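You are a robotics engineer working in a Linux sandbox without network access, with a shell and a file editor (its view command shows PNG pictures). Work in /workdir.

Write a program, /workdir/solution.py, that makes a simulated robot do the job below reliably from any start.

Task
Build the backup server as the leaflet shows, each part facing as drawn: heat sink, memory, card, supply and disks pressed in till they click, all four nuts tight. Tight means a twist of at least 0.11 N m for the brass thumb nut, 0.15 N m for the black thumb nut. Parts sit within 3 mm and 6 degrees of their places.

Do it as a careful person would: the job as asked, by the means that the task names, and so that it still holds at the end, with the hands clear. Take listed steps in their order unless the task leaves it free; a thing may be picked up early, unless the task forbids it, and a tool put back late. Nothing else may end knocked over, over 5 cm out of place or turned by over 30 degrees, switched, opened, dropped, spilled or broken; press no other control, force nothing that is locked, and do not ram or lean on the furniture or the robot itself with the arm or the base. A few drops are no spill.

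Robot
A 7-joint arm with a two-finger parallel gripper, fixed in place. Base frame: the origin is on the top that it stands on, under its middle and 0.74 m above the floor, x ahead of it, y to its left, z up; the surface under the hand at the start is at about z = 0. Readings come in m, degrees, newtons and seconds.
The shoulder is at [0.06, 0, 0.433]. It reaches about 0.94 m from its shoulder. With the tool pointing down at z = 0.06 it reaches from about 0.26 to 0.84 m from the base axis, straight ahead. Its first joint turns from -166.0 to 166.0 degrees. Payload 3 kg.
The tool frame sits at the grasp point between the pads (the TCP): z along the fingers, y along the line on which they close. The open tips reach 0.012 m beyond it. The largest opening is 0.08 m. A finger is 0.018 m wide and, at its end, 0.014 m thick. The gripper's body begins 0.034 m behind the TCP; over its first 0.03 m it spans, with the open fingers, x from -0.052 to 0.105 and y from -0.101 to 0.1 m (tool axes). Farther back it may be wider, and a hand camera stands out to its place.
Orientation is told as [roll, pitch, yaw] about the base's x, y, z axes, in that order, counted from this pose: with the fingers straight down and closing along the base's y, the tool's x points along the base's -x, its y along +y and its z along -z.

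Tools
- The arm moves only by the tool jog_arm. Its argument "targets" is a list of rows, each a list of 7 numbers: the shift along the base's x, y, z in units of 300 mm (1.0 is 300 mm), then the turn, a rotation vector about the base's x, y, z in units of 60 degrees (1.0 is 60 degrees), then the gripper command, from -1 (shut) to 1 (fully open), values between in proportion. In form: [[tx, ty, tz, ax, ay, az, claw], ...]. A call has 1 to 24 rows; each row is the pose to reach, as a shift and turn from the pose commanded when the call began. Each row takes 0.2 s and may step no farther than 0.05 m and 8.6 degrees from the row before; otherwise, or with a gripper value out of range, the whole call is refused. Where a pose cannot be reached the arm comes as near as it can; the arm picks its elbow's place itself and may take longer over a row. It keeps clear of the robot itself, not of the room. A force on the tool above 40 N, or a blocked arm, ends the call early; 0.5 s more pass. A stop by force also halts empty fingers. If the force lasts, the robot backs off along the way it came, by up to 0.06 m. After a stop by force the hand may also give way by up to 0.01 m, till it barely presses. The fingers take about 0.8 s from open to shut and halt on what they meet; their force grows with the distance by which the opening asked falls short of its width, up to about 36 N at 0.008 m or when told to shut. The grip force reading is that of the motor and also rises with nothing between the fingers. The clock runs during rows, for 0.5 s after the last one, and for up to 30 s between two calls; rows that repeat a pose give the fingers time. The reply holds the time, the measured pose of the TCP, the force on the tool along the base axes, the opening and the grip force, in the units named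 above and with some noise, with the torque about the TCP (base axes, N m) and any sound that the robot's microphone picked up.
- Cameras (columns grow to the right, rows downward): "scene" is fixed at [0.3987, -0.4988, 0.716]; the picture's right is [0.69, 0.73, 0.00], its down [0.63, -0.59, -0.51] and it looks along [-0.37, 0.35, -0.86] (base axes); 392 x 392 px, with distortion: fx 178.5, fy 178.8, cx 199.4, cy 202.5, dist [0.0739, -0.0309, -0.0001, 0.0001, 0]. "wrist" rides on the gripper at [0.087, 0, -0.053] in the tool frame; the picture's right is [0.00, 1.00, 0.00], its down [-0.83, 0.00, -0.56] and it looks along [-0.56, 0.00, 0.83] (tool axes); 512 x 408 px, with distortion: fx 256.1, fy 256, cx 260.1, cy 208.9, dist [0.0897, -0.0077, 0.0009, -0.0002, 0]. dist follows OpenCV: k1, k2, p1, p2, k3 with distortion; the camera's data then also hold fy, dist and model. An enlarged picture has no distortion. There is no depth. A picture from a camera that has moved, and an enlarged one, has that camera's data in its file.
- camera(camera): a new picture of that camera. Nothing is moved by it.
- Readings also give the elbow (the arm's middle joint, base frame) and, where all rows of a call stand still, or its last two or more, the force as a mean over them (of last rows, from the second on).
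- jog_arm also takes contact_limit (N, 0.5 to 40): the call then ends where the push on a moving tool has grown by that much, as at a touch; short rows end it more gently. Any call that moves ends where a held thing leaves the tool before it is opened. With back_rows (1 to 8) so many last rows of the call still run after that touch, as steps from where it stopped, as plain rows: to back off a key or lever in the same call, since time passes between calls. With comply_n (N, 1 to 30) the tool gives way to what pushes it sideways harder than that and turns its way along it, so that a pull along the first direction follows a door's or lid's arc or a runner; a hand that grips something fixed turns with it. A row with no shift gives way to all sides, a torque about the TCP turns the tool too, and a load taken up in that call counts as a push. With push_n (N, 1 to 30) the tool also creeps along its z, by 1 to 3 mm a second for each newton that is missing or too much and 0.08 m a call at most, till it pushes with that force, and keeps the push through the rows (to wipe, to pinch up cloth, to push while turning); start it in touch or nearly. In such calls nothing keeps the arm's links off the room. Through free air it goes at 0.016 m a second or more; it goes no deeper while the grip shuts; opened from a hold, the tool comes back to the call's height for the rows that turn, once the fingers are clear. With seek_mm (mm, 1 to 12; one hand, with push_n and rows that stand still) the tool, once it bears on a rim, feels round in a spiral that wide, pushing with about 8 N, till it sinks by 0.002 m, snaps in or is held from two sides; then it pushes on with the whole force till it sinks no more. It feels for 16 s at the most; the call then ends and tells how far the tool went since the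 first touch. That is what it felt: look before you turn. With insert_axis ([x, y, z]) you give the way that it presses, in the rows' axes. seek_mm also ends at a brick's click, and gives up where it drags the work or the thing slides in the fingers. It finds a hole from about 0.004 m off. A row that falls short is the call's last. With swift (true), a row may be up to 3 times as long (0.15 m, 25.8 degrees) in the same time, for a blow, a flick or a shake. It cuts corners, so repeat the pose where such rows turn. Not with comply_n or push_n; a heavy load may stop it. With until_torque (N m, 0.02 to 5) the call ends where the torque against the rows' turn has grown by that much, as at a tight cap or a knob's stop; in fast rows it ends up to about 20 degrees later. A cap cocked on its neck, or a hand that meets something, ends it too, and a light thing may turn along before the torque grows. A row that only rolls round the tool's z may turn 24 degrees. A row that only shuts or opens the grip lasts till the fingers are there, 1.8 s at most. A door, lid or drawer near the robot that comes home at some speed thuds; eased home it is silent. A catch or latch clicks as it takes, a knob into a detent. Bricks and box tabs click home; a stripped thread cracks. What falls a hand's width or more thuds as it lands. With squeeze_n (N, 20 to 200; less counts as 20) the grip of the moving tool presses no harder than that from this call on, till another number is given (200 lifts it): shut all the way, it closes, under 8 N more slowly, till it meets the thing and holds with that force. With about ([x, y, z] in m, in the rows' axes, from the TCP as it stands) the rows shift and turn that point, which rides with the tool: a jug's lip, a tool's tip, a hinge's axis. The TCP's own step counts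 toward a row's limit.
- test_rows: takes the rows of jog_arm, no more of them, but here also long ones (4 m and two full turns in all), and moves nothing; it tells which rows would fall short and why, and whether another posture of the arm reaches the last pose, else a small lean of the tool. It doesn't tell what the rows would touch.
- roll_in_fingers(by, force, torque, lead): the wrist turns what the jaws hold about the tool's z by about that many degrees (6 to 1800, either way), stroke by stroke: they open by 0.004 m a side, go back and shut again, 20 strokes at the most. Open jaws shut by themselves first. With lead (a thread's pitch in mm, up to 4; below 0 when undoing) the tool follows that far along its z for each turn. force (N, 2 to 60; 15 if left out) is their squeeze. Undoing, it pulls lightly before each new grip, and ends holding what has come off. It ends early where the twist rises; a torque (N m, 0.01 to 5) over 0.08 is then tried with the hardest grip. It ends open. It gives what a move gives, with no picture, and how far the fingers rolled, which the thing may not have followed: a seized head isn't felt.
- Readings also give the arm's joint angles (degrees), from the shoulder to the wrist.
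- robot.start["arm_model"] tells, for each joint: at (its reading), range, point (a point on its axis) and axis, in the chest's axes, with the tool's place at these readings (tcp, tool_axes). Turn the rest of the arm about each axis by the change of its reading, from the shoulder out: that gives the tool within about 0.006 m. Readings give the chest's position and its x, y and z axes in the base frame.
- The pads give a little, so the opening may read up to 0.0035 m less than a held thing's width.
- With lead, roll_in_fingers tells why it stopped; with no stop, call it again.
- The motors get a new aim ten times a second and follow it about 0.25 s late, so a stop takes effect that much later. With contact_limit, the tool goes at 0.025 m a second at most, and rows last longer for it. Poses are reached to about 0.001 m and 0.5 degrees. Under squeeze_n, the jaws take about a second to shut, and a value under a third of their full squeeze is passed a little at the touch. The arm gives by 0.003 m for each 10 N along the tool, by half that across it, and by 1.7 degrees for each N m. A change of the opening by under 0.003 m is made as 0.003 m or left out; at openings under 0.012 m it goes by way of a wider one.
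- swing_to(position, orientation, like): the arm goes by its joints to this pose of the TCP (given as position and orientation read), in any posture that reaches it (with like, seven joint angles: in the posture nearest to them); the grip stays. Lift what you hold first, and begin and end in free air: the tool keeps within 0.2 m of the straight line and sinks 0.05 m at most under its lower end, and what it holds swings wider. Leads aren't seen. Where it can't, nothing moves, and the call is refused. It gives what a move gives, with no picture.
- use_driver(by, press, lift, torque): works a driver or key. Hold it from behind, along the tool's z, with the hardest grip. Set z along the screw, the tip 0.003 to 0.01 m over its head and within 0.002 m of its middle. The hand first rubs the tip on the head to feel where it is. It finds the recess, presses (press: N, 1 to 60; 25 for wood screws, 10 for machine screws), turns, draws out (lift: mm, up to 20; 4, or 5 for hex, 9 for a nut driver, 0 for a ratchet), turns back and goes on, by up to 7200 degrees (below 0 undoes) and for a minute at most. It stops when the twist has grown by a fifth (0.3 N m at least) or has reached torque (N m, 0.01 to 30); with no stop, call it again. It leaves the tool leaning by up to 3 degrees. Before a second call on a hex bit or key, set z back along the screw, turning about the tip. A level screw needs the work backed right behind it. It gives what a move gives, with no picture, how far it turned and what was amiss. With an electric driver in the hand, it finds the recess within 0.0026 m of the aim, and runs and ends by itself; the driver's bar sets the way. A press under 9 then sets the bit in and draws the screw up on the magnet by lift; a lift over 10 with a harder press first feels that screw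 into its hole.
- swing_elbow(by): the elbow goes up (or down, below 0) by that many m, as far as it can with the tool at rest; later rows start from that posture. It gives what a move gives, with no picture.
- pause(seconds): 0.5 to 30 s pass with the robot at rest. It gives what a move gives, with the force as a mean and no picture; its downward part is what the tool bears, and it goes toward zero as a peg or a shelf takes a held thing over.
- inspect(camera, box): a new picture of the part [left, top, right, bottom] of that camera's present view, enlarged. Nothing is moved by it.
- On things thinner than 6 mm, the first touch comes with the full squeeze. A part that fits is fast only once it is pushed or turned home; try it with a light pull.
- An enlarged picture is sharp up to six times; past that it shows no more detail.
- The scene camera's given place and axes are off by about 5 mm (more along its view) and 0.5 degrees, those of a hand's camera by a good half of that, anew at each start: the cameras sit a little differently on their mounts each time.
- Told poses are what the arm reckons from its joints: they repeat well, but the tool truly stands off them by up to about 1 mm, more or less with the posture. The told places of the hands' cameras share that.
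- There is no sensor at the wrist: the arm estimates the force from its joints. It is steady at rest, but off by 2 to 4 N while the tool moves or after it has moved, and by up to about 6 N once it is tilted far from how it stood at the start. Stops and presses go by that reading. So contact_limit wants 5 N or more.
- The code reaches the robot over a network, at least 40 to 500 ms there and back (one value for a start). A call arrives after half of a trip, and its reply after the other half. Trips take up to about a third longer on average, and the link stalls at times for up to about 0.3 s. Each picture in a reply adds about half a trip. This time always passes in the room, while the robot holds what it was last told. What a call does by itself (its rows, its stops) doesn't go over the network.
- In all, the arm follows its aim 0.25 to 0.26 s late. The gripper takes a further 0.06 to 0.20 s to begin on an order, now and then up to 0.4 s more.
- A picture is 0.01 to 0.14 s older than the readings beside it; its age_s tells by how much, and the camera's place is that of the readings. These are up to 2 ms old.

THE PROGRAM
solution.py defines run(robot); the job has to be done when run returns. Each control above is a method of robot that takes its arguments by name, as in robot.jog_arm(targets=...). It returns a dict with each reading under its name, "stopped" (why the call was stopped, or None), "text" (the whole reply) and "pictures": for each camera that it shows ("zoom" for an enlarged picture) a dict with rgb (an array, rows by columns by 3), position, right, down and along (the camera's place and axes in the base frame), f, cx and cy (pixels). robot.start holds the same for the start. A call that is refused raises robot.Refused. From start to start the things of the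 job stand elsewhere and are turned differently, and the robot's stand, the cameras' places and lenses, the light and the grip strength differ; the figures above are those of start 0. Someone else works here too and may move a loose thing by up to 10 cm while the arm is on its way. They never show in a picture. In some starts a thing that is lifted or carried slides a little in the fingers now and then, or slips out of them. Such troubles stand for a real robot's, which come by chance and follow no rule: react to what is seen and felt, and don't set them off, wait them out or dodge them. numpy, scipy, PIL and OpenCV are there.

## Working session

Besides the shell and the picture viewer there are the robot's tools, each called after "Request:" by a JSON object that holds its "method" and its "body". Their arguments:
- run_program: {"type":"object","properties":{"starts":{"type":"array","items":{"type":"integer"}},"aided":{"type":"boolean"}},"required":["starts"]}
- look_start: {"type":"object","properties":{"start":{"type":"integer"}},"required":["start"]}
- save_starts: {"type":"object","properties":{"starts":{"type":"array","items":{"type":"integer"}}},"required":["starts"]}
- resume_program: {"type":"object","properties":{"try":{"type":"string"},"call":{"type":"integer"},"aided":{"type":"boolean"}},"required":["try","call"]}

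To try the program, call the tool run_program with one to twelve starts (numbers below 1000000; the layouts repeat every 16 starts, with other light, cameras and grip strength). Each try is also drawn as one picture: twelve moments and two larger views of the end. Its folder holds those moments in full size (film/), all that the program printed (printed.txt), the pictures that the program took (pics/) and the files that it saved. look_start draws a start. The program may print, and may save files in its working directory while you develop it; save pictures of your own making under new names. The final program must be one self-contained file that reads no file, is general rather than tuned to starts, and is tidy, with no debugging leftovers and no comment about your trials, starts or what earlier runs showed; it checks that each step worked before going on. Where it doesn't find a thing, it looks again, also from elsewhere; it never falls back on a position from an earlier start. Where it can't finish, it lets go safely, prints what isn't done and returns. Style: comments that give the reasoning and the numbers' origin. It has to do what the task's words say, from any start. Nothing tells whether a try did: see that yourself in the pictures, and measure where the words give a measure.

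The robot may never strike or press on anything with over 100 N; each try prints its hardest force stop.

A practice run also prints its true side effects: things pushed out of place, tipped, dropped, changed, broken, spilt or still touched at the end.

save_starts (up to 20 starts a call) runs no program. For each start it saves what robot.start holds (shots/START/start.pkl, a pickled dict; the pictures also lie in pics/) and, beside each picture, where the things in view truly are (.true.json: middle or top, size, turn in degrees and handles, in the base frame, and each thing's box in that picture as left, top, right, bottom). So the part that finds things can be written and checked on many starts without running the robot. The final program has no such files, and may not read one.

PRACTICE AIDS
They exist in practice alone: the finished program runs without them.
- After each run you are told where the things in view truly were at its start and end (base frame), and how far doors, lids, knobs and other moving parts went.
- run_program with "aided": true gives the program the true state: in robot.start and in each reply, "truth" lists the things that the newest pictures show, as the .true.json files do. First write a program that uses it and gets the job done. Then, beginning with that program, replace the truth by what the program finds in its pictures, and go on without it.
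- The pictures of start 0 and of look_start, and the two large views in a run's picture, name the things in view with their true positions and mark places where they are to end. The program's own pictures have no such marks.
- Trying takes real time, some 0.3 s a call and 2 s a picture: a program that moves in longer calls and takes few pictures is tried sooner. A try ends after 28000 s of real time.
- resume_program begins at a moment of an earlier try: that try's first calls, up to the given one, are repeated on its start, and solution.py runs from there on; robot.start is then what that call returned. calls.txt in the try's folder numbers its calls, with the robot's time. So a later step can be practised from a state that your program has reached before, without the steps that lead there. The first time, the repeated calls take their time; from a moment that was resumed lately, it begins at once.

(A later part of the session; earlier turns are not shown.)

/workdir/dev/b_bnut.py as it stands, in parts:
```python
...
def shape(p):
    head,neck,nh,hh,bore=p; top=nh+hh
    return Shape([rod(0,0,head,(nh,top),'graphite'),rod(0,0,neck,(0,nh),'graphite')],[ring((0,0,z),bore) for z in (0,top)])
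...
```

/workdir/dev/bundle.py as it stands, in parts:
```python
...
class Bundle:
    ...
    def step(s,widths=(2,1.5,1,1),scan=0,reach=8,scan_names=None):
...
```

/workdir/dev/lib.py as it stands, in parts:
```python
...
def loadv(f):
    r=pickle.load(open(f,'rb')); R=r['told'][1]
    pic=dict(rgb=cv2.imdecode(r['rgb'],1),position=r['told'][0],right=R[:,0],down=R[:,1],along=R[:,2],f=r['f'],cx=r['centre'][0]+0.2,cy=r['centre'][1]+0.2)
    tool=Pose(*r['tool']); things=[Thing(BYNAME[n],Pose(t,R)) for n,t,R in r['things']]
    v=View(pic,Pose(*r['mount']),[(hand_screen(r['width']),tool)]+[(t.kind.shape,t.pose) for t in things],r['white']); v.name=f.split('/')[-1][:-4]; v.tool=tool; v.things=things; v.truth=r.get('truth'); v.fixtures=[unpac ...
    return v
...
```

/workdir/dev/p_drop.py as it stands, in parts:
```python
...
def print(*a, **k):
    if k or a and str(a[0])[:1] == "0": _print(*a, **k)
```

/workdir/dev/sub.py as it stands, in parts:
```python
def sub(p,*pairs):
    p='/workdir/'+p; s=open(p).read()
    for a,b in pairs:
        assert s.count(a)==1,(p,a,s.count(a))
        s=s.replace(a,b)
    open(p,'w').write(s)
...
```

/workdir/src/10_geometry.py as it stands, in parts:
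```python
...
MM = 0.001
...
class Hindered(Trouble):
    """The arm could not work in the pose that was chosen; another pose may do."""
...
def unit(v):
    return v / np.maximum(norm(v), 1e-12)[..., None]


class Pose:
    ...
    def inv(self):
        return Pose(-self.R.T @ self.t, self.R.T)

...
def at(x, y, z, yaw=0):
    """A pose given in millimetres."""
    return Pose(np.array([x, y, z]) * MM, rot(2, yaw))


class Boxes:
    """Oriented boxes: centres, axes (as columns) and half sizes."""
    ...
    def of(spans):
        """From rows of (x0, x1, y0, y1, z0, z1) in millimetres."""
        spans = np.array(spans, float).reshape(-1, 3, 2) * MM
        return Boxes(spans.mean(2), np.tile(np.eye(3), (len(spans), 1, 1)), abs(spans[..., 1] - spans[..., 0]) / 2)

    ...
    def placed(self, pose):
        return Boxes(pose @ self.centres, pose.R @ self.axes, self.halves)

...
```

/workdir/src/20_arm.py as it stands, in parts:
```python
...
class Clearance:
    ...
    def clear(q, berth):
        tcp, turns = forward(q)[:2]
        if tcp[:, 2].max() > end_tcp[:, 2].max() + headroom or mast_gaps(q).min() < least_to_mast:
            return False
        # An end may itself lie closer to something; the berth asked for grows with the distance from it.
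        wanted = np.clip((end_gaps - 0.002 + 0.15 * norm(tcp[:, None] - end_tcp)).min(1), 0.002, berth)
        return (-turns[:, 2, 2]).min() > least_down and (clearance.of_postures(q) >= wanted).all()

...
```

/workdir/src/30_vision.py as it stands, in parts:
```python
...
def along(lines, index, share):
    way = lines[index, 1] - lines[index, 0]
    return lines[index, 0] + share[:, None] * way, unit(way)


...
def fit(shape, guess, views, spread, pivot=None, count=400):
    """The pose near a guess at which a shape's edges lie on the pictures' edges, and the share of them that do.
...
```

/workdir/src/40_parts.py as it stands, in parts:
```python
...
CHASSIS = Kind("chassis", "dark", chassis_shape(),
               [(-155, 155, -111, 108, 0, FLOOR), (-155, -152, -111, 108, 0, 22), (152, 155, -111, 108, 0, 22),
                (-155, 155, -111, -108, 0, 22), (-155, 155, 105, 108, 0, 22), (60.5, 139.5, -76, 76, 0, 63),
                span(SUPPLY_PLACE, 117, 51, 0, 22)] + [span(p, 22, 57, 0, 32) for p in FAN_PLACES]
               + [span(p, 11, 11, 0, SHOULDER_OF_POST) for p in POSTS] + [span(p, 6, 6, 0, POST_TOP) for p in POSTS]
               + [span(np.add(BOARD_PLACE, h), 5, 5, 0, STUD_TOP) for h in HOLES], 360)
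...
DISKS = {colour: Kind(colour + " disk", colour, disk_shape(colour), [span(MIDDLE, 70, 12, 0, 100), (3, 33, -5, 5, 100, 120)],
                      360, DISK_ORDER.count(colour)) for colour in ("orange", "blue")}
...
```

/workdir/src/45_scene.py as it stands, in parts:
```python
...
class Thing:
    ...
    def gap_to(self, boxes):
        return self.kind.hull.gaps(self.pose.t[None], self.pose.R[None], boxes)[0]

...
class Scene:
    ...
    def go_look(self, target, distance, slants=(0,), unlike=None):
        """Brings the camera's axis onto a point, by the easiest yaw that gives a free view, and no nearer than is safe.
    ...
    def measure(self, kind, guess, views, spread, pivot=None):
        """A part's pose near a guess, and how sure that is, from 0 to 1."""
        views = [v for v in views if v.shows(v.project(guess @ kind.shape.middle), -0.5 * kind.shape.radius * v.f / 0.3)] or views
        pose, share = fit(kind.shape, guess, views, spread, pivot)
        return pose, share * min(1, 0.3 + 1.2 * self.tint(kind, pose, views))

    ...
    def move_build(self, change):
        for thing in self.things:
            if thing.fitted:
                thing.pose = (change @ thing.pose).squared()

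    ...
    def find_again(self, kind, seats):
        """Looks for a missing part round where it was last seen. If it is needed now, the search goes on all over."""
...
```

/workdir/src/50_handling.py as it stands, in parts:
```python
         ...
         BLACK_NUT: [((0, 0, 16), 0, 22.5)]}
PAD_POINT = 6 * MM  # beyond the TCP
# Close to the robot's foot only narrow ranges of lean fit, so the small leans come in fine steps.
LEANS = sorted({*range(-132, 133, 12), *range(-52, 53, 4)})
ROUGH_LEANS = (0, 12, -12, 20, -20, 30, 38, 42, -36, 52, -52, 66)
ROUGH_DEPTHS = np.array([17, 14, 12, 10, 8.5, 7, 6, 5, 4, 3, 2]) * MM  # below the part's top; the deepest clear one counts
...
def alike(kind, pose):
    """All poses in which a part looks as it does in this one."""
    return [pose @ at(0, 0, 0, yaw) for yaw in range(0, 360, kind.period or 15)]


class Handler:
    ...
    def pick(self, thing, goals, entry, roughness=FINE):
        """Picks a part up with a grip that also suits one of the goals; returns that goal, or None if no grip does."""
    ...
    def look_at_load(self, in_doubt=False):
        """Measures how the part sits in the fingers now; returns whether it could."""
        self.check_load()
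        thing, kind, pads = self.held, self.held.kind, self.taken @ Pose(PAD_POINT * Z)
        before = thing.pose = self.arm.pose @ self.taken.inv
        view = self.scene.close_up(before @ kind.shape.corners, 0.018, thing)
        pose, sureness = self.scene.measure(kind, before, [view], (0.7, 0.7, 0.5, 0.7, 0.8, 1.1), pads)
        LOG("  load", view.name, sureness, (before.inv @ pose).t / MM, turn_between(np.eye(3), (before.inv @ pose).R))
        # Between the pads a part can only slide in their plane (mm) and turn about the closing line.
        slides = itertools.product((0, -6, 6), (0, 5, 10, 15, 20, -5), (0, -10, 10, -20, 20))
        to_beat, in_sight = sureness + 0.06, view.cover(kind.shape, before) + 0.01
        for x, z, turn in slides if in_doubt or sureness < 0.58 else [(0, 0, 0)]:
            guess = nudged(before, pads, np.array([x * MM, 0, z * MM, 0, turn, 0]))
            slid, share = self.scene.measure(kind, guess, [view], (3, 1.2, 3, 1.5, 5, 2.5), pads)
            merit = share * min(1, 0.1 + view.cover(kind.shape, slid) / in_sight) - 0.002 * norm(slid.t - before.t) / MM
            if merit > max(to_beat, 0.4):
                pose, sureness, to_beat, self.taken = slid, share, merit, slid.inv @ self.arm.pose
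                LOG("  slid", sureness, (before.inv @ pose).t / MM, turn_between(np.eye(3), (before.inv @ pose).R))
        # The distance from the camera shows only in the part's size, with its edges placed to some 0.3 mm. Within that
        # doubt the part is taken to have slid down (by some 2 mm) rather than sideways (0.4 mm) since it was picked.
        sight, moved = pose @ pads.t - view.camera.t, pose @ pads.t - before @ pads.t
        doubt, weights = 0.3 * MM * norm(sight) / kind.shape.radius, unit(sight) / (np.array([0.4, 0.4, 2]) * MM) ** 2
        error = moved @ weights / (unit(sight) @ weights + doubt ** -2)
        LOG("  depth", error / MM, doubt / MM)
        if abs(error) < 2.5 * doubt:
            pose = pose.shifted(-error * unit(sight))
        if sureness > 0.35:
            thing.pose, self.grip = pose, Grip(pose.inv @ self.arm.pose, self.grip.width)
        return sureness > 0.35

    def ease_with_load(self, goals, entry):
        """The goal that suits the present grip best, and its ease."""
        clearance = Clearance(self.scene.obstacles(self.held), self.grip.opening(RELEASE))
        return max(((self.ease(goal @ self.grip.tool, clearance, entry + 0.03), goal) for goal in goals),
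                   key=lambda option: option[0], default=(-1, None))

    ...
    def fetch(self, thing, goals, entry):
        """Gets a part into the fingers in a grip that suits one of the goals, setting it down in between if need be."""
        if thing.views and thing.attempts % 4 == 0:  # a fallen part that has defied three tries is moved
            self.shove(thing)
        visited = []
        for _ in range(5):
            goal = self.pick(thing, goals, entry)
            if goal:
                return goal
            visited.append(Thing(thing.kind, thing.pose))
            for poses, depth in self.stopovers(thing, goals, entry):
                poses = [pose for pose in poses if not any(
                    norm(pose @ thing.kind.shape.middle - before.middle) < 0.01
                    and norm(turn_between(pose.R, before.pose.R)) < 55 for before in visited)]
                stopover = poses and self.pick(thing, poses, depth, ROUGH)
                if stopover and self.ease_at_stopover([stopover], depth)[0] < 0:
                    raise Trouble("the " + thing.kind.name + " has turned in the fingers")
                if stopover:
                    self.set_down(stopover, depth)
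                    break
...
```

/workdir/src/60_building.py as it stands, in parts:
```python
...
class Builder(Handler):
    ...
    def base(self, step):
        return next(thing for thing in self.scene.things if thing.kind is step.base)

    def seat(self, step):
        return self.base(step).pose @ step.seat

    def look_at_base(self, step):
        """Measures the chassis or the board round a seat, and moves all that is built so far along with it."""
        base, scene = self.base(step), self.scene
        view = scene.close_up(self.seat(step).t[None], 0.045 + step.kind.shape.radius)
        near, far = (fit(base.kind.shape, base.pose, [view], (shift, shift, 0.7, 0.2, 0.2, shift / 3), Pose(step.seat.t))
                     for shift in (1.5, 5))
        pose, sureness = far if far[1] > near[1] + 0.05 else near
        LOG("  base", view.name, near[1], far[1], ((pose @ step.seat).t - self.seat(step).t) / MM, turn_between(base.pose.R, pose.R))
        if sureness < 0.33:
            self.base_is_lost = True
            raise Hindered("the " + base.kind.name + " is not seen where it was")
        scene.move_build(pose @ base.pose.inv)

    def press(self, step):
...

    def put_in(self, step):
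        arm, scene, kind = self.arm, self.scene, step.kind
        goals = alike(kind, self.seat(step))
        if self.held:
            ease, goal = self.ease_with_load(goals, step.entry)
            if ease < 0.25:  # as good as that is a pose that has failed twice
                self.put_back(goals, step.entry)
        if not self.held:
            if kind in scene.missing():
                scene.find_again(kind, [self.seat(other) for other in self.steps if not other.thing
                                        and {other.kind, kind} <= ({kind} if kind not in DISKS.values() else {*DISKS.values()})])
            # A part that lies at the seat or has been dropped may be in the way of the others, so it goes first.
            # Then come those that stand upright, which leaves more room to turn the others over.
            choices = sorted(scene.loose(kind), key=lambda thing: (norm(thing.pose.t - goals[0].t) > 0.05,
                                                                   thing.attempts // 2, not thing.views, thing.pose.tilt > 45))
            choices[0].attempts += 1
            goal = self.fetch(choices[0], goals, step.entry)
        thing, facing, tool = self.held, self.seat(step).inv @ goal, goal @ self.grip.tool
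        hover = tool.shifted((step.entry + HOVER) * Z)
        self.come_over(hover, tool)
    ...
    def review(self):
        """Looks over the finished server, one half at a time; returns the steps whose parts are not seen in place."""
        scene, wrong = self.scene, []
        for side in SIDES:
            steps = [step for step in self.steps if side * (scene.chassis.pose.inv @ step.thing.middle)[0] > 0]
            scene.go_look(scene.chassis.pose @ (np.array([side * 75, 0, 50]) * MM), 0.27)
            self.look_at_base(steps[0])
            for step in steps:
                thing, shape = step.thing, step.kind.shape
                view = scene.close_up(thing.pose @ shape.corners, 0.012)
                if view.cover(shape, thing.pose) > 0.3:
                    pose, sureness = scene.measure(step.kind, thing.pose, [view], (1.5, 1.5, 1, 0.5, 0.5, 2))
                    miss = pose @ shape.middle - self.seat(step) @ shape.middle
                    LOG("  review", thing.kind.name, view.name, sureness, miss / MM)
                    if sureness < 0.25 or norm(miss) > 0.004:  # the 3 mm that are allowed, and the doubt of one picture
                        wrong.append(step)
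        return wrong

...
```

```bash
cd /workdir && cat dev/t_slid.py; echo ------; cat dev/slides.py; echo -----; cat dev/lib.py; echo ----; cat dev/t_smoke.py; echo ----; cat dev/lint.py; cat dev/sub.py
```

```text
exec(open('/workdir/dev/lib.py').read())
import re
BETWEEN=Boxes.of([(-9,9,-1,1,-9,12)])
def length(v,shape,pose):
    points=along(shape.lines,*spaced(shape.lines,norm(shape.lines[:,1]-shape.lines[:,0]).sum()/300))[0]
    return v.in_sight(shape,pose,points).sum()
for l in open('/tmp/slides.txt'):
    run,n=l.split()[:2]; d=eval(re.search(r'\[.*?\]',l).group(0))
    v=loadv(f'/workdir/runs/{run.replace("/","_start")}/{n}.pkl'); s=offline_scene(v)
    t=min(s.things[1:],key=lambda t:norm(t.middle-v.tool.t)+(0 if t.kind.name[:5].strip()==l.split()[2][:5] else 1)); v.screens=[x for x in v.screens if x[1] is not t.pose]; k=t.kind
    pads=t.pose.inv@v.tool@Pose(PAD_POINT*Z); out=[]
    for g in (t.pose,t.pose@Pose(np.array(d[:3])*MM,turn_by(np.array(d[3:],float)))):
        p,sh=fit(k.shape,g,[v],(0.7,0.7,0.5,0.7,0.8,1.1),pads); tint=min(1,0.3+1.2*s.tint(k,p,[v]))
        out.append('%.2f t%.2f L%d bite%.1f'%(sh,tint,length(v,k.shape,p),-BETWEEN.gaps(v.tool.t[None],v.tool.R[None],k.hull.placed(p))[0]/MM))
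    print(run,n,k.name[:6],d,*out,sep=' | ')
------
import glob,re,sys
for f in sorted(glob.glob('/workdir/runs/04[0-9]_*/log.txt')+glob.glob('/workdir/runs/039_*/log.txt')):
    L=open(f).read().split('\n'); kind=''
    for i,l in enumerate(L):
        m=re.match(r'choose (.*?) -?\d',l); kind=m.group(1) if m else kind
        if l.startswith('  load'):
            j=i+1
            while L[j].startswith('  slid'): j+=1
            num=lambda s:[float(x) for x in re.findall(r'-?\d+\.?\d*(?:e-?\d+)?',s)]
            if j>i+1:
                a=num(L[j-1])
                if max(map(abs,a[1:4]))>3 or max(map(abs,a[4:]))>5:
                    nxt=next(x for x in L[j:] if x.startswith(('  lowered','TROUBLE','  felt')))
                    print(f.split('/')[-2].replace('_start','/'),l.split()[1],kind[:6],l.split()[2],'->',a[0],[round(x) for x in a[1:]],nxt.strip()[:42])
-----
import glob, pickle, sys, time
for _f in sorted(glob.glob('/workdir/src/*.py')): exec(compile(open(_f).read(), _f, 'exec'))
np.set_printoptions(suppress=True, linewidth=200, precision=3)
def hand_screen(width):
    b=fingers(width); return Shape([(c,h+0.0015,False,None) for c,h in zip(b.centres,b.halves)])
def loadview(f, mount=Pose()):
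    r=pickle.load(open(f,'rb')); p=r['pictures']; p=p.get('zoom') or p.get('wrist')
    v=View(p,mount); v.name=f.split('/')[-1][:-4]
    if 'tool' in r: v.tool=Pose(*r['tool']); v.screens=[(hand_screen(r['width_']),v.tool)]
    return v
def overlay(v, items, scale=1, gamma=0.7, n=1500):
    im=(255*(v.rgb[:,:,::-1]/255.)**gamma).astype(np.uint8)
    im=cv2.resize(im,None,fx=scale,fy=scale,interpolation=cv2.INTER_CUBIC)
    for shape,pose in items:
        pts,tg=along(*v.edge_samples(shape,pose,n))
        if not len(pts): continue
        px=v.project(pose@pts); o,s=v.nearest_edges(px,v.normals(pose@pts,tg@pose.R.T),4)
        good=(abs(o[:,8])<1.0)&(s[:,8]>0.3)
        for q,g in zip((px+0.5)*scale-0.5,good):
            cv2.circle(im,(int(round(q[0]*16)),int(round(q[1]*16))),10,(0,255,0) if g else (255,0,255),-1,cv2.LINE_AA,4)
    cv2.putText(im,getattr(v,'name',''),(3,12),0,0.45,(0,255,255))
    return im
def tile(ims, cols, out='/tmp/m.png'):
    h=max(i.shape[0] for i in ims); w=max(i.shape[1] for i in ims); rows=-(-len(ims)//cols)
    W=np.zeros((rows*h,cols*w,3),np.uint8)
    for k,i in enumerate(ims): W[k//cols*h:k//cols*h+i.shape[0],k%cols*w:k%cols*w+i.shape[1]]=i
    cv2.imwrite(out,W)
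import json
NAMES={'server chassis':CHASSIS,'mainboard':BOARD,'processor':PROCESSOR,'cooling fan':FAN,'clamp bar':BAR,'brass thumb nut':BRASS_NUT,'heat sink':HEAT_SINK,'memory module':MEMORY,'network card':CARD,'power supply':SUPPLY,'hard disk':DISKS['blue'],'black thumb nut':BLACK_NUT}
def truth(s):
    th={}
    for f in glob.glob(f'/workdir/shots/{s%16}/pics/*.true.json'):
        for t in json.load(open(f))['things']: th[(t['name'],tuple(t['centre']))]=t
    return list(th.values())
def rectify(v,pose,xr,yr,res):
    xs=np.arange(xr[0],xr[1],res); ys=np.arange(yr[1],yr[0],-res); P=np.stack([*np.meshgrid(xs,ys),np.zeros((len(ys),len(xs)))],-1)*MM
    return cv2.remap(np.ascontiguousarray(v.rgb[:,:,::-1]),v.project(pose@P).astype(np.float32),None,cv2.INTER_LINEAR)
def LOG(*a): print(*[("%.2f" % x if isinstance(x, float) else x) for x in a])
BYNAME={k.name:k for k in KINDS+[CHASSIS]}
def unpack_fixture(x):
    k,t,R=x
    return Thing(HOLDERS[BYNAME[k]] if isinstance(k,str) else fixture(*k,(0,8)),Pose(t,R))
def loadv(f):
    r=pickle.load(open(f,'rb')); R=r['told'][1]
    pic=dict(rgb=cv2.imdecode(r['rgb'],1),position=r['told'][0],right=R[:,0],down=R[:,1],along=R[:,2],f=r['f'],cx=r['centre'][0]+0.2,cy=r['centre'][1]+0.2)
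    tool=Pose(*r['tool']); things=[Thing(BYNAME[n],Pose(t,R)) for n,t,R in r['things']]
    v=View(pic,Pose(*r['mount']),[(hand_screen(r['width']),tool)]+[(t.kind.shape,t.pose) for t in things],r['white']); v.name=f.split('/')[-1][:-4]; v.tool=tool; v.things=things; v.truth=r.get('truth'); v.fixtures=[unpack_fixture(x) for x in r.get('fixtures',[])]; v.screens+=[(t.kind.shape,t.pose) for t in v.fixtures]; v.width=r['width']
    return v
def offline_scene(v):
    s=Scene.__new__(Scene); s.things=list(v.things); s.sketches={}; s.fixtures=list(v.fixtures); s.mat_spots=[]; s.lost=[]; s.seats=[]; s.chassis=next(t for t in s.things if t.kind is CHASSIS); s.leaflet=Thing(LEAFLET,s.chassis.pose@at(0,140,0)); s.white=v.white
    return s
class FakeArm:
    q=np.array([0,20,0,130,0,30,0.]); opening=0.03; width=0.03; aim=pose=Pose([.4,0,.3],DOWN); random=np.random.default_rng(0)
def load_state(run,name):
    st=eval(open(f'/workdir/runs/{run}/cp_{name}.txt').read()); s=Scene.__new__(Scene); s.arm=FakeArm(); s.things=[]; s.lost=[]; s.seats=[]; s.fixtures=[unpack_fixture(x) for x in st.get('fixtures',[])]; s.sketches={}
    for n,p,f in st['things']: s.things.append(Thing(BYNAME[n],Pose(*p))); s.things[-1].fitted=f
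    s.chassis=s.things[0]; s.leaflet=Thing(LEAFLET,Pose(*st['leaflet'])); s.camera=Pose(*st['camera']); s.mount=Pose(*st['mount']); s.white=np.array(st['white'])
    return s
def scatter(x,y,c,lim,title='',size=(560,380),text=False):
    im=np.full((size[1],size[0],3),255,np.uint8); x=np.array(x,float); y=np.array(y,float)
    fx=lambda v:45+(v-x.min())/(np.ptp(x)+1e-9)*(size[0]-65); fy=lambda v:size[1]-25-(v-y.min())/(np.ptp(y)+1e-9)*(size[1]-50)
    col=cv2.applyColorMap(np.clip((np.array(c)-lim[0])/(lim[1]-lim[0])*255,0,255).astype(np.uint8)[:,None],cv2.COLORMAP_JET)[:,0]
    for v in np.linspace(x.min(),x.max(),7): cv2.putText(im,'%.0f'%v,(int(fx(v))-12,size[1]-6),0,0.4,(0,0,0))
    for v in np.linspace(y.min(),y.max(),7): cv2.putText(im,'%.0f'%v,(2,int(fy(v))+4),0,0.4,(0,0,0))
    for a,b,k,v in zip(x,y,col,c):
        if text: cv2.putText(im,'%.0f'%v,(int(fx(a))-8,int(fy(b))+4),0,0.35,tuple(int(0.75*q) for q in k))
        else: cv2.circle(im,(int(fx(a)),int(fy(b))),4,tuple(map(int,k)),-1)
    cv2.putText(im,title,(50,14),0,0.45,(0,0,0)); return im
----
exec(open('/workdir/dev/lib.py').read())
_calls=[0]
run='038_start3'; s=load_state(run,'0'); b=Builder(s)
def ld(n,thing=None):
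    v=loadv(f'/workdir/runs/{run}/v{n:03d}.pkl'); v.screens=v.screens[:1]+s.screens()[1:]; return v
s.arm.width=0; s.arm.set_opening=lambda *a:None; s.go_look=lambda *a:True
s.things=[t for t in s.things if t.kind is not SUPPLY or s.lost.append(t)]
q=itertools.cycle([59,63]); s.quarters=lambda:[ld(n+k) for n in [next(q)] for k in range(4)]
c=itertools.cycle([59,63])
def cu(points,m,sought=None):
    n=next(c); return max((ld(n+k) for k in range(4)),key=lambda v:v.shows(v.project(points)).sum())
s.close_up=cu
s.find_again(SUPPLY,[s.lost[0].pose]); print([(t.kind.name,(t.middle/MM).round(),round(t.pose.tilt)) for t in s.things if t.views],[k.name for k in s.missing()])
# the in-hand correction
for run,n in (('038_start14',100),('038_start15',104),('036_start0',71),('038_start15',125)):
    v=loadv(f'/workdir/runs/{run}/v{n:03d}.pkl'); s=offline_scene(v); s.arm=FakeArm(); b=Builder(s); s.arm.pose=v.tool; s.arm.width=v.width; s.arm.has_lost_load=False
    t=min(s.things[1:],key=lambda t:norm(t.middle-v.tool.t)); v.screens=[x for x in v.screens if x[1] is not t.pose]; p0=t.pose
    b.held=t; b.taken=t.pose.inv@v.tool; b.grip=Grip(b.taken,v.width); s.close_up=lambda *a:v; b.look_at_load(); print('=>',(p0.inv@t.pose).t/MM)
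----
import ast,builtins,sys,symtable,re
f=sys.argv[1]; src=open(f).read(); top=symtable.symtable(src,f,'exec'); defined={s.get_name() for s in top.get_symbols() if s.is_assigned() or s.is_imported() or s.is_namespace()}|set(dir(builtins))
def walk(t):
    for s in t.get_symbols():
        if s.is_global() and s.is_referenced() and s.get_name() not in defined: print('undefined',s.get_name(),'in',t.get_name())
        if t.get_type()=='function' and s.is_local() and not s.is_referenced() and not s.is_parameter() and s.get_name()!='_' and not any(s.get_name() in c.get_frees() for c in t.get_children() if c.get_type()=='function'): print('unused',s.get_name(),'in',t.get_name())
    for c in t.get_children(): walk(c)
walk(top)
tree=ast.parse(src); stored={n.attr for n in ast.walk(tree) if isinstance(n,ast.Attribute) and isinstance(n.ctx,ast.Store)}|{n.name for n in ast.walk(tree) if isinstance(n,(ast.FunctionDef,ast.ClassDef))}|{n.id for n in ast.walk(tree) if isinstance(n,ast.Name) and isinstance(n.ctx,ast.Store)}
for n in ast.walk(tree):
    if isinstance(n,ast.Attribute) and isinstance(n.value,(ast.Name,ast.Attribute)) and getattr(n.value,'id',getattr(n.value,'attr','')) in('self','scene','arm','thing','grip','kind','step','view') and n.attr not in stored: print('attr?',n.attr,n.lineno)
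for name in sorted(stored):
    if len(re.findall(r'\b'+name+r'\b',src))==1 and not name.startswith('_'): print('once',name)
def sub(p,*pairs):
    p='/workdir/'+p; s=open(p).read()
    for a,b in pairs:
        assert s.count(a)==1,(p,a,s.count(a))
        s=s.replace(a,b)
    open(p,'w').write(s)
def between(p,a,b,new):
    p='/workdir/'+p; s=open(p).read(); assert s.count(a)==1,(a,s.count(a))
    i=s.index(a); j=s.index(b,i) if b else len(s)
    open(p,'w').write(s[:i]+new+s[j:])
```

```bash
cd /workdir && grep -n "STEP\|TROUBLE\|slid\|  load\|choose\|lowered\|felt\|seated" runs/042_start73/log.txt | sed -n 1,140p | cut -c1-190
```

```text
51:STEP 0 mainboard
52:choose mainboard 4.92 cost 0.20 width 22.00 lean 0 yaw -178 46
57:  load v046 0.34 [-0.29 -0.38 -0.42] [-1.04  0.37  0.33]
58:  slid 0.71 [ 0.65 -1.38 -3.78] [-4.18  0.29  0.29]
59:  slid 0.71 [ 0.66 -1.36 -3.74] [-4.19  0.33  0.28]
60:  slid 0.71 [ 0.64 -1.37 -3.79] [-4.16  0.26  0.3 ]
63:TROUBLE 105 the mainboard has slid in the fingers
64:  load v048 0.74 [-0.19 -0.16  0.01] [0.01 0.11 0.02]
67:  lowered [-0.57 -0.2   0.31] [-1.9 -1.2  1.3]
68:choose mainboard 4.39 cost 1.33 width 22.00 lean -20 yaw -178 290
74:  load v050 0.75 [ 0.7  -0.04  0.82] [-0.03  0.03  0.14]
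78:  lowered [0.03 0.17 0.28] [ 2.1 -1.8  9.2]
79:  seated v052 0.69 [ 0.8  -0.32 -0.11] [0.07 0.02 0.06]
81:STEP 1 brass thumb nut
82:choose brass thumb nut 0.95 cost 2.14 width 17.50 lean 40 yaw -13 4416
89:  load v054 0.69 [ 0.18 -0.82  0.53] [-0.45  0.58 -0.17]
93:  lowered [0.14 0.24 5.08] [0.3 0.  4.3]
94:  seated v056 0.68 [0.49 0.39 0.45] [-0.24 -0.5  -1.73]
200:STEP 2 brass thumb nut
201:choose brass thumb nut 3.03 cost 2.88 width 17.50 lean -84 yaw -106 4510
207:  load v072 0.78 [ 0.51  0.56 -0.1 ] [-0.42  1.11 -0.08]
214:  lowered [-0.3  -0.16  0.07] [-0.3  0.7  0.8]
215:choose brass thumb nut 2.79 cost 2.28 width 17.50 lean -48 yaw -45 4981
222:TROUBLE 502 the part slipped out of the fingers
235:choose brass thumb nut 2.75 cost 2.28 width 17.50 lean -48 yaw -45 5014
243:  load v085 0.77 [-0.57 -0.02 -0.22] [-1.01  0.17 -0.41]
246:  lowered [0.08 0.61 0.51] [-1.4 -0.7  2.4]
247:choose brass thumb nut 5.94 cost 0.00 width 17.50 lean 0 yaw -58 47
253:  load v087 0.82 [ 0.81 -0.03  0.13] [-0.43  0.18 -0.03]
258:  lowered [ 0.65 -0.41  4.5 ] [-0.4  0.5  2.9]
259:  seated v089 0.79 [ 0.05 -0.62  0.47] [-0.11 -0.19  0.22]
298:STEP 3 processor
299:choose processor 2.67 cost 1.52 width 33.80 lean -16 yaw -178 764
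306:  load v097 0.46 [0.43 0.35 0.29] [ 0.15 -0.55 -0.17]
307:  slid 0.70 [-1.03  0.91 -9.34] [ -0.08 -27.14   0.32]
308:  slid 0.74 [-0.94  0.91 -9.68] [ -0.09 -28.32   0.36]
311:TROUBLE 752 the processor has slid in the fingers
313:  load v099 0.69 [-0.14  0.07  0.11] [ 0.05 -0.13 -0.26]
316:  lowered [0.23 0.29 0.39] [1.5 1.7 1. ]
317:choose processor 0.83 cost 1.22 width 33.80 lean -12 yaw -178 664
318:choose processor 0.68 cost 1.52 width 33.80 lean -16 yaw -178 664
324:  load v101 0.53 [1.59 0.06 0.36] [ 0.1  -0.63 -0.11]
325:  slid 0.65 [-0.51  0.79 -8.58] [  0.02 -24.02   0.03]
326:  slid 0.69 [ 0.32  0.72 -9.21] [  0.05 -27.3   -0.02]
329:TROUBLE 814 the processor has slid in the fingers
332:  load v103 0.73 [-0.97  0.01  0.24] [-0.01  0.   -0.03]
335:  lowered [ 0.39  0.14 -0.27] [ 1.3  0.3 -0.7]
336:choose processor 0.12 cost 1.22 width 33.80 lean -12 yaw -178 624
337:choose processor -0.06 cost 1.52 width 33.80 lean -16 yaw -178 624
343:  load v105 0.45 [ 0.69 -0.57  0.24] [ 0.32 -0.65  0.2 ]
344:  slid 0.61 [ 5.14 -0.6  -5.05] [  0.11 -24.54   0.5 ]
345:  slid 0.70 [-0.93  0.96 -9.39] [  0.63 -27.05  -1.01]
348:TROUBLE 908 the processor has slid in the fingers
350:  load v107 0.78 [-1.21 -0.04 -0.03] [ 0.1  -0.07 -0.59]
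353:  lowered [0.21 0.14 0.15] [0.9 0.5 1.6]
354:choose processor 4.94 cost 0.00 width 33.80 lean 0 yaw -180 8
361:  load v109 0.71 [1.34 0.14 0.8 ] [-0.29 -0.89  0.28]
364:  lowered [0.37 0.14 0.41] [-1.4  0.7  0.3]
365:choose processor 5.05 cost 0.00 width 33.80 lean 0 yaw -90 8
370:  load v111 0.73 [0.95 0.18 0.97] [-0.28 -0.55  0.13]
373:  lowered [-0.31 -0.1   0.89] [-1.3  0.3  2. ]
374:choose processor 5.32 cost 0.00 width 33.80 lean 0 yaw 0 4
380:  load v113 0.67 [ 1.18 -0.09  0.62] [ 0.09 -0.32  0.02]
383:  lowered [0.51 0.3  0.06] [-0.4  0.3  0.5]
384:choose processor 5.07 cost 0.00 width 33.80 lean 0 yaw 90 8
390:  load v115 0.68 [0.36 0.21 0.81] [ 0.06 -0.52 -0.05]
393:  lowered [0.15 0.4  0.6 ] [ 0.2 -0.4  1.5]
394:choose processor 4.68 cost 0.00 width 33.80 lean 0 yaw 90 179
399:  load v117 0.71 [ 0.76 -0.47  0.43] [-0.23 -0.59  0.11]
402:  lowered [-0.07 -0.25  0.17] [-1.4 -0.2  0. ]
405:TROUBLE 1104 the processor had to be moved to get a grip on it
422:choose processor 5.36 cost 0.00 width 33.80 lean 0 yaw -180 7
427:TROUBLE 1151 the part slipped out of the fingers
441:choose processor 5.34 cost 0.00 width 33.80 lean 0 yaw 90 7
446:  load v142 0.72 [ 0.14  0.67 -0.11] [0.35 0.34 0.41]
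449:  lowered [-0.13  0.42  1.45] [-0.1  0.2  0.4]
450:choose processor 5.32 cost 0.00 width 33.80 lean 0 yaw 0 5
456:  load v144 0.62 [0.74 0.32 0.43] [ 0.51 -0.33  0.06]
460:  lowered [-0.33  0.19  0.55] [-2.2 -0.5  0.8]
461:choose processor 5.05 cost 0.00 width 33.80 lean 0 yaw -90 8
466:  load v146 0.56 [-0.52 -0.32  1.49] [2.7  0.13 2.72]
467:  slid 0.72 [0.83 0.1  2.64] [ 5.29 -0.55  0.33]
468:  slid 0.73 [0.81 0.09 2.62] [ 5.25 -0.54  0.38]
469:  slid 0.73 [0.85 0.11 2.66] [ 5.28 -0.57  0.35]
475:  lowered [0.21 0.17 0.73] [0.  0.5 2.3]
476:choose processor 5.31 cost 0.00 width 33.80 lean 0 yaw -180 4
483:  load v148 0.71 [ 1.34 -0.3   1.15] [-0.07 -0.79 -0.12]
486:  lowered [-0.55  0.31  0.43] [-0.3  0.7  1.7]
487:choose processor 4.39 cost 0.20 width 33.80 lean 0 yaw -90 382
492:  load v150 0.66 [-0.35  0.43  1.04] [-0.04  0.11 -0.11]
495:  lowered [ 0.29 -0.13  0.25] [-2.9  0.1  2.6]
499:TROUBLE 1333 the processor had to be moved to get a grip on it
516:choose processor 5.22 cost 0.00 width 33.80 lean 0 yaw 90 5
521:  load v164 0.67 [-0.4  -0.45  0.  ] [-0.02 -0.11  0.9 ]
524:  lowered [0.08 0.09 0.61] [-0.7 -0.6  2.2]
525:choose processor 5.32 cost 0.00 width 33.80 lean 0 yaw 0 4
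530:TROUBLE 1410 the part slipped out of the fingers
544:choose processor 3.92 cost 1.00 width 33.80 lean 12 yaw -180 243
550:  load v177 0.62 [-0.61 -0.56  0.  ] [ 0.34  0.23 -0.12]
556:  lowered [-0.04  1.07  0.95] [-1.   0.4  1. ]
557:choose processor 5.19 cost 0.00 width 33.80 lean 0 yaw 90 6
565:  load v179 0.71 [1.44 0.12 0.59] [-0.18 -0.28  0.16]
569:  lowered [-0.15  0.19 -0.29] [-1.3  0.   2.1]
570:choose processor 5.32 cost 0.00 width 33.80 lean 0 yaw 0 5
580:  load v181 0.63 [0.48 0.55 0.77] [ 0.06 -0.38  0.32]
584:  lowered [0.3  0.21 0.82] [-1.6  0.3  0.5]
585:choose processor 5.07 cost 0.00 width 33.80 lean 0 yaw -90 8
590:TROUBLE 1539 the fingers did not close on the processor
598:choose processor 5.07 cost 0.20 width 33.80 lean 0 yaw -180 8
603:  load v186 0.72 [-0.76 -0.4   1.86] [ 0.12 -0.9  -0.2 ]
606:  lowered [0.03 0.52 1.37] [-1.3 -0.4  1.1]
607:choose processor 5.22 cost 0.00 width 33.80 lean 0 yaw -180 4
612:  load v188 0.67 [-0.14 -0.07  1.06] [-0.08  0.91  0.27]
615:  lowered [-0.35 -0.5   1.3 ] [-0.7  0.4  0.4]
616:choose processor 5.02 cost 0.20 width 33.80 lean 0 yaw -180 7
623:TROUBLE 1621 the part slipped out of the fingers
637:choose processor 5.23 cost 0.00 width 33.80 lean 0 yaw -180 5
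643:  load v201 0.75 [ 0.18 -0.05  0.75] [ 0.25  0.32 -0.18]
646:  lowered [0.14 0.49 1.2 ] [-0.9  0.4  0.3]
647:choose processor 5.11 cost 0.00 width 33.80 lean 0 yaw -90 6
653:TROUBLE 1691 the part slipped out of the fingers
667:choose processor 4.82 cost 0.00 width 33.80 lean 0 yaw -90 12
673:  load v214 0.71 [1.42 0.67 1.4 ] [-0.23 -0.32  0.24]
677:  lowered [ 0.09 -0.04  0.41] [-1.8  1.   1.4]
678:choose processor 5.32 cost 0.00 width 33.80 lean 0 yaw -180 4
685:TROUBLE 1771 the part slipped out of the fingers
699:choose processor 5.30 cost 0.00 width 33.80 lean 0 yaw -180 7
704:  load v227 0.70 [-1.28 -0.24  0.94] [ 0.33  0.57 -0.36]
711:  lowered [-0.03  0.07  0.56] [0.5 0.4 0.6]
712:choose processor 5.03 cost 0.00 width 33.80 lean 0 yaw 90 7
717:  load v229 0.66 [-0.63 -0.32  0.39] [0.06 0.29 0.8 ]
720:  lowered [-0.07 -0.17  0.44] [-2.5 -1.4  6.1]
721:choose processor 5.12 cost 0.00 width 33.80 lean 0 yaw -180 6
729:  load v231 0.73 [ 0.99 -0.52  1.11] [ 0.2  -0.93 -0.5 ]
732:  lowered [0.08 0.32 1.01] [-0.2  0.6  1.4]
733:choose processor 4.39 cost 0.20 width 33.80 lean 0 yaw -90 358
738:  load v233 0.74 [-0.76  1.41  0.99] [ 0.73 -0.25  0.27]
741:  lowered [-0.12  0.32  0.01] [-0.6  0.2  1.3]
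742:choose processor 3.50 cost 0.00 width 33.80 lean 0 yaw -120 384
748:  load v235 0.70 [ 0.79 -0.09  0.81] [-0.35 -0.76  0.17]
```

```bash
cd /workdir && grep -l "is not seen where it was" runs/*/printed.txt; grep -h -A3 "is not seen where it was" runs/*/log.txt | cut -c1-200 | head -40; grep -h "  base" runs/04[0-2]_*/log.txt | awk '{print ($3>$4?$3:$4)}' | sort -n | awk '{a[NR]=$1} END{print NR, a[1],a[2],a[5],a[10],a[int(NR/10)],a[int(NR/2)]}'; grep -n "  base" runs/042_start71/log.txt | awk '$5>$4+0.05' | cut -c1-150
```

```text
runs/033_start13/printed.txt
runs/034_start13/printed.txt
runs/034_start7/printed.txt
runs/042_start75/printed.txt
TROUBLE 263 the chassis is not seen where it was
  load v094 0.77 0.79 [-0.17  0.23 -0.12] [ 0.05  0.03 -0.13]
  base v095 0.16 [1.82 0.21 0.41] [-0.14  0.01 -0.09]
TROUBLE 271 the chassis is not seen where it was
  load v096 0.77 0.77 [ 0.1  -0.22  0.14] [-0.06  0.03 -0.38]
  base v097 0.15 [ 0.53  0.26 -0.02] [-0.02 -0.    0.09]
TROUBLE 279 the chassis is not seen where it was
  load v098 0.76 0.76 [-0.03  0.16  0.07] [-0.08 -0.09 -0.21]
  base v099 0.15 [ 0.23  0.16 -0.22] [ 0.04  0.   -0.19]
TROUBLE 287 the chassis is not seen where it was
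  load v100 0.78 0.78 [-0.   -0.28 -0.01] [ 0.06  0.09 -0.59]
  base v101 0.16 [1.48 0.23 0.23] [-0.14 -0.01 -0.06]
TROUBLE 295 the chassis is not seen where it was
  load v102 0.76 0.76 [0.   0.06 0.1 ] [ 0.07  0.01 -0.29]
  base v103 0.15 [1.85 0.1  0.34] [-0.08  0.02 -0.33]
TROUBLE 303 the chassis is not seen where it was
  load v104 0.79 0.79 [-0.21  0.11  0.12] [-0.05  0.06 -0.47]
  base v105 0.17 [1.21 0.15 0.23] [-0.16  0.01 -0.16]
TROUBLE 311 the chassis is not seen where it was
  load v106 0.76 0.76 [ 0.15 -0.06  0.03] [ 0.03 -0.07 -0.02]
  base v107 0.14 [-0.59  0.23 -0.35] [-0.12 -0.01 -0.31]
TROUBLE 319 the chassis is not seen where it was
swing [ -10.   43.   44.  145.  146.  -24. -106.] 6
  load v108 0.80 0.80 [ 0.3   0.01 -0.31] [0.08 0.05 0.07]
    settle [-0.28  0.06  0.03] [-0.1   0.23 -0.08]
--
TROUBLE 1483 the chassis is not seen where it was
chassis [np.float64(0.2), np.float64(0.2), np.float64(0.24)]
chassis [np.float64(0.24), np.float64(0.25), np.float64(0.25)]
chassis [np.float64(0.31), np.float64(0.24), np.float64(0.27)]
--
TROUBLE 1423 the chassis is not seen where it was
swing [-75.  15.  56. 160. 156. -25.  36.] 6
chassis [np.float64(0.28), np.float64(0.24), np.float64(0.21)]
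chassis [np.float64(0.29), np.float64(0.47), np.float64(0.21)]
--
TROUBLE 1479 the chassis is not seen where it was
swing [-72.   6.  60. 164. 161. -18.   7.] 6
chassis [np.float64(0.24), np.float64(0.22), np.float64(0.16)]
chassis [np.float64(0.27), np.float64(0.26), np.float64(0.22)]
989 0.24 0.41 0.48 0.51 0.59 0.70
983:  base v480 0.25 0.42 [-0.1  13.2   0.29] [-0.12 -0.18  0.74]
```

```bash
cd /workdir && cat runs/042_*/printed.txt | sed 's/\[.*//' | sort | uniq -c | sort -rn | cut -c1-170 | head -50; awk 'length>120' src/*.py | grep -v 'LOG(' | wc -l
```

```text
     11 The server is built.
      6 processor: the part slipped out of the fingers
      4 processor: the processor has slid in the fingers
      4 brass thumb nut: the brass thumb nut is no longer where it was
      4 blue disk: the part slipped out of the fingers
      3 processor: the processor had to be moved to get a grip on it
      2 processor: the processor is not seen in the fingers
      2 memory module: the memory module is not seen in the fingers
      2 mainboard: the part slipped out of the fingers
      1 processor: the fingers did not close on the processor
      1 orange disk: the part slipped out of the fingers
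      1 memory module: the part slipped out of the fingers
      1 memory module: the memory module had to be taken out of a tight spot
      1 memory module: the memory module had to be moved to get a grip on it
      1 mainboard: the mainboard has slid in the fingers
      1 heat sink: the heat sink is no longer where it was
      1 brass thumb nut: the part slipped out of the fingers
      1 brass thumb nut: the fingers did not close on the brass thumb nut
      1 brass thumb nut: the brass thumb nut is not down on its seat yet
      1 blue disk: the fingers met something beside the blue disk
      1 blue disk: the blue disk has slid in the fingers
      1 blue disk: the blue disk had to be taken out of a tight spot
      1 blue disk: the arm stopped on its way: out of reach
      1 blue disk: found no clear way to 
      1 black thumb nut: the chassis is not seen where it was
      1 black thumb nut: the black thumb nut had to be taken out of a tight spot
      1 black thumb nut: the arm stopped in a stroke: stopped in row 11: the force on the tool passed its limit at 43 N (the readings are from after the stop); the comman
      1 black thumb nut: the arm stopped in a stroke: stopped in row 11: the arm was blocked (arm near the robot's body); the commanded pose is now the measured one
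      1 black thumb nut: found no clear way to 
      1 Stopped: the processor is not to be found
      1 Not seen in place at the end: clamp bar
      1 Not done: processor, heat sink, memory module, memory module, card, power supply, fan, fan, blue disk, orange disk, blue disk, blue disk, orange disk, blue disk, 
65
```

```bash
cd /workdir && grep -B14 -A22 "is not seen where it was" runs/042_start75/log.txt | cut -c1-200; cat runs/042_start75/printed.txt; cat dev/show.py
```

```text
  closer v181 2 0.60 0.56 [361. 343.  19.] -137 90
  examine ['v181', 'v182'] black thumb nut [0.57, 0.56, 0.33, 0.56, 0.35, 0.56] [354.24 337.07  19.01] 43 90.00
  closer v181 2 0.61 0.56 [361. 343.  19.] -137 90
  examine ['v181', 'v182'] black thumb nut [0.58, 0.59, 0.33, 0.58, 0.33, 0.57] [354.34 336.96  19.06] -137 90.00
  closer v181 2 0.61 0.57 [361. 343.  19.] -137 90
choose black thumb nut 3.28 cost 1.82 width 22.50 lean -48 yaw 58 3189
  examine ['v181', 'v182', 'v207'] black thumb nut [0.42, 0.43, 0.25, 0.41, 0.26, 0.41] [354.25 337.1   19.07] -170 89.60
  examine ['v207'] black thumb nut [0.63, 0.62, 0.37, 0.55, 0.37, 0.55] [357.33 337.1   18.99] -25 90.00
pick black thumb nut off plan [ 3.    0.14 -0.07] [-0.02  0.02 -0.01]
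    settle [0.03 0.42 0.13] [-0.37  0.07  0.14]
  gripped 21.80 [0.63 0.43 0.04]
  load v208 0.74 [-0.19  0.    0.64] [-0.01  0.03 -0.02]
  depth 0.18 1.66
  base v209 0.24 0.00 [2.91 1.3  1.58] [ 0.01 -0.03 -0.11]
TROUBLE 1267 the chassis is not seen where it was
swing [  23.   26.  -59.  148.   82.   72. -161.] 5
  load v210 0.39 [0.76 0.26 0.66] [ 0.42 -2.77  0.15]
  slid 0.66 [0.59 0.29 0.38] [-0.24 -7.   -0.27]
  slid 0.66 [0.58 0.29 0.38] [-0.27 -7.02 -0.31]
  slid 0.66 [0.59 0.29 0.38] [-0.28 -7.01 -0.25]
  slid 0.66 [0.56 0.28 0.38] [-0.27 -7.04 -0.3 ]
  depth 1.58 1.68
    settle [ 0.34  0.29 -0.54] [ 0.07 -0.03 -0.19]
  lowered [ 0.35 -0.19 -0.36] [-2.7 -3.4 -1.4]
swing [  17.    4.   17.  152.  -58.   67. -204.] 6
chassis [np.float64(0.3), np.float64(0.2), np.float64(0.21)]
chassis [np.float64(0.25), np.float64(0.24), np.float64(0.21)]
chassis [np.float64(0.48), np.float64(0.24), np.float64(0.26)]
choose black thumb nut 5.96 cost 0.00 width 22.50 lean 0 yaw 28 36
  examine ['v214'] black thumb nut [0.72, 0.71, 0.69, 0.69] [412.61  26.5   48.83] 102 0.00
pick black thumb nut off plan [ 1.23 -1.75  0.6 ] [ 0.09 -0.06 -0.  ]
    settle [-0.41 -0.11 -0.17] [-0.12 -0.21 -0.25]
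  gripped 21.50 [ 0.2  -0.3   0.07]
  load v215 0.71 [-0.2  -0.3  -0.29] [-0.24 -0.01 -0.05]
  depth 0.19 1.67
  base v216 0.61 0.61 [ 0.3  -0.21 -0.41] [ 0.12 -0.2   0.16]
    settle [-0.34  0.18  0.14] [-0.   -0.11 -0.12]
heat sink: the heat sink is no longer where it was
black thumb nut: the black thumb nut had to be taken out of a tight spot
black thumb nut: the chassis is not seen where it was
The server is built.
exec(open('/workdir/dev/lib.py').read())
# usage: show.py run cols scale v... : saved views with the things known at that time drawn in
run=sys.argv[1]; run=sorted(glob.glob('/workdir/runs/*'))[-1].split('/')[-1] if run=='.' else run
ims=[]
for n in sys.argv[4:]:
    v=loadv(f'/workdir/runs/{run}/v{int(n.rstrip("r")):03d}.pkl')
    ims.append(overlay(v,[] if n.endswith('r') else [(t.kind.shape,t.pose) for t in v.things if v.shows(v.project(t.middle),-400)],float(sys.argv[3]),n=500))
tile(ims,int(sys.argv[2]))
```

```bash
cd /workdir && export OPENBLAS_NUM_THREADS=1 && cat > /tmp/e.py <<'EOF'
exec(open('/workdir/dev/sub.py').read())
sub('src/50_handling.py',
("""        pose, sureness = self.scene.measure(kind, before, [view], (0.7, 0.7, 0.5, 0.7, 0.8, 1.1), pads)
""","""        # Colours are not asked for here, since shiny faces turn dark under the hand.
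        pose, sureness = fit(kind.shape, before, [view], (0.7, 0.7, 0.5, 0.7, 0.8, 1.1), pads)
"""),
("""            slid, share = self.scene.measure(kind, guess, [view], (3, 1.2, 3, 1.5, 5, 2.5), pads)
""","""            slid, share = fit(kind.shape, guess, [view], (3, 1.2, 3, 1.5, 5, 2.5), pads)
"""),
("""            if merit > max(to_beat, 0.4):
""","""            if merit > max(to_beat, 0.4) and Thing(kind, slid).gap_to(BETWEEN_PADS.placed(self.arm.pose)) < -LEAST_BITE:
"""),
("""PAD_POINT = 6 * MM  # beyond the TCP
""","""PAD_POINT = 6 * MM  # beyond the TCP
BETWEEN_PADS = Boxes.of([(-9, 9, -1, 1, -9, 12)])
LEAST_BITE = 1.5 * MM  # a part that reaches less far between the pads would have fallen out
"""),
("""            goal = self.pick(thing, goals, entry)
            if goal:
""","""            goal = self.pick(thing, goals, entry)
            if not goal and visited and self.failures:  # moving it has not helped, so failed poses get a new chance
                self.failures.clear()
                goal = self.pick(thing, goals, entry)
            if goal:
"""))
sub('src/60_building.py',
('''    def look_at_base(self, step):
        """Measures the chassis or the board round a seat, and moves all that is built so far along with it."""
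''','''    def measure_base(self, step):
        """Measures the chassis or the board round a seat, and moves all that is built so far along with it.
        Returns whether it could."""
'''),
("""        if sureness < 0.33:
            self.base_is_lost = True
            raise Hindered("the " + base.kind.name + " is not seen where it was")
        scene.move_build(pose @ base.pose.inv)
""","""        if sureness > 0.33:
            scene.move_build(pose @ base.pose.inv)
        return sureness > 0.33

    def look_at_base(self, step):
        if not self.measure_base(step):
            self.base_is_lost = True
            raise Hindered("the " + step.base.name + " is not seen where it was")
"""),
("""        goals = alike(kind, self.seat(step))
        if self.held:
            ease, goal = self.ease_with_load(goals, step.entry)
""","""        if self.held:
            goals = alike(kind, self.seat(step))
            ease, goal = self.ease_with_load(goals, step.entry)
"""),
("""                scene.find_again(kind, [self.seat(other) for other in self.steps if not other.thing
                                        and {other.kind, kind} <= ({kind} if kind not in DISKS.values() else {*DISKS.values()})])
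""","""                self.find_part(step)
            goals = alike(kind, self.seat(step))
"""),
("""    def put_in(self, step):
""",'''    def find_part(self, step):
        """Looks for a part that has gone missing, also in the empty seats that it could have fallen into."""
        # A part that slips on its way in may have dragged the chassis along.
        if self.scene.go_look(self.seat(step).t, 0.27, (5, 15)):
            self.measure_base(step)
        kinds = DISKS.values() if step.kind in DISKS.values() else [step.kind]
        empty = [other for other in self.steps if other.kind in kinds and not other.thing]
        self.scene.find_again(step.kind, [self.seat(other) for other in empty])

    def put_in(self, step):
'''),
("""                    miss = pose @ shape.middle - self.seat(step) @ shape.middle
""","""                    miss, sight = pose @ shape.middle - self.seat(step) @ shape.middle, unit(pose.t - view.camera.t)
                    miss -= 0.5 * (miss @ sight) * sight  # one picture tells the distance only half as well
"""))
EOF
python3 /tmp/e.py && cat > /tmp/t.py <<'EOF'
exec(open('/workdir/dev/lib.py').read())
for n in (480,):
    v=loadv(f'/workdir/runs/042_start71/v{n}.pkl'); ch=v.things[0]
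    for shift in (1.5,5,7,9,12):
        t=time.time(); p,s=fit(CHASSIS.shape,ch.pose,[v],(shift,shift,0.7,0.2,0.2,shift/3),at(100,0,8)); print(shift,s,(ch.pose.inv@p).t/MM,(ch.pose.inv@p).yaw,time.time()-t)
EOF
python3 /tmp/t.py; grep -n "  base\|TROUBLE\|STEP" runs/042_start71/log.txt | sed -n '/STEP 12/,/STEP 15/p' | cut -c1-150
```

```text
1.5 0.25574223106050104 [ 0.77  -3.056  0.535] 0.5371470590339981 0.1599891185760498
5 0.41218743612117237 [-13.02   -1.451   0.026] 0.7272552994376347 0.1672976016998291
7 0.41501843323319676 [-13.024  -1.432  -0.023] 0.7198969359039596 0.17657017707824707
9 0.4016742400785884 [-13.062  -1.434  -0.028] 0.6803381278286305 0.17951416969299316
12 0.40795635699962135 [-13.035  -1.435  -0.068] 0.7099270539054854 0.1911146640777588
888:STEP 12 orange disk
897:  base v441 0.48 0.48 [0.49 0.23 0.24] [-0.15  0.03  0.05]
905:STEP 13 blue disk
916:  base v445 0.49 0.49 [ 0.15 -0.06 -0.17] [-0.06  0.02 -0.02]
922:STEP 14 blue disk
932:  base v449 0.52 0.52 [-0.26 -0.14 -0.2 ] [ 0.14 -0.02 -0.09]
934:TROUBLE 2089 the part slipped out of the fingers
983:  base v480 0.25 0.42 [-0.1  13.2   0.29] [-0.12 -0.18  0.74]
999:  base v482 0.51 0.51 [-0.13 -0.12 -0.15] [-0.03 -0.16  0.  ]
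1000:TROUBLE 2276 the arm stopped on its way: out of reach
1010:  base v484 0.52 0.52 [-0.7  -0.34 -0.02] [ 0.04 -0.15 -0.23]
1028:  base v486 0.56 0.60 [-0.14  0.13  0.15] [ 0.28 -0.27 -0.19]
1029:TROUBLE 2527 the blue disk has slid in the fingers
1064:  base v500 0.41 0.40 [0.7  0.93 0.37] [-0.13  0.19  0.22]
1070:STEP 15 orange disk
```

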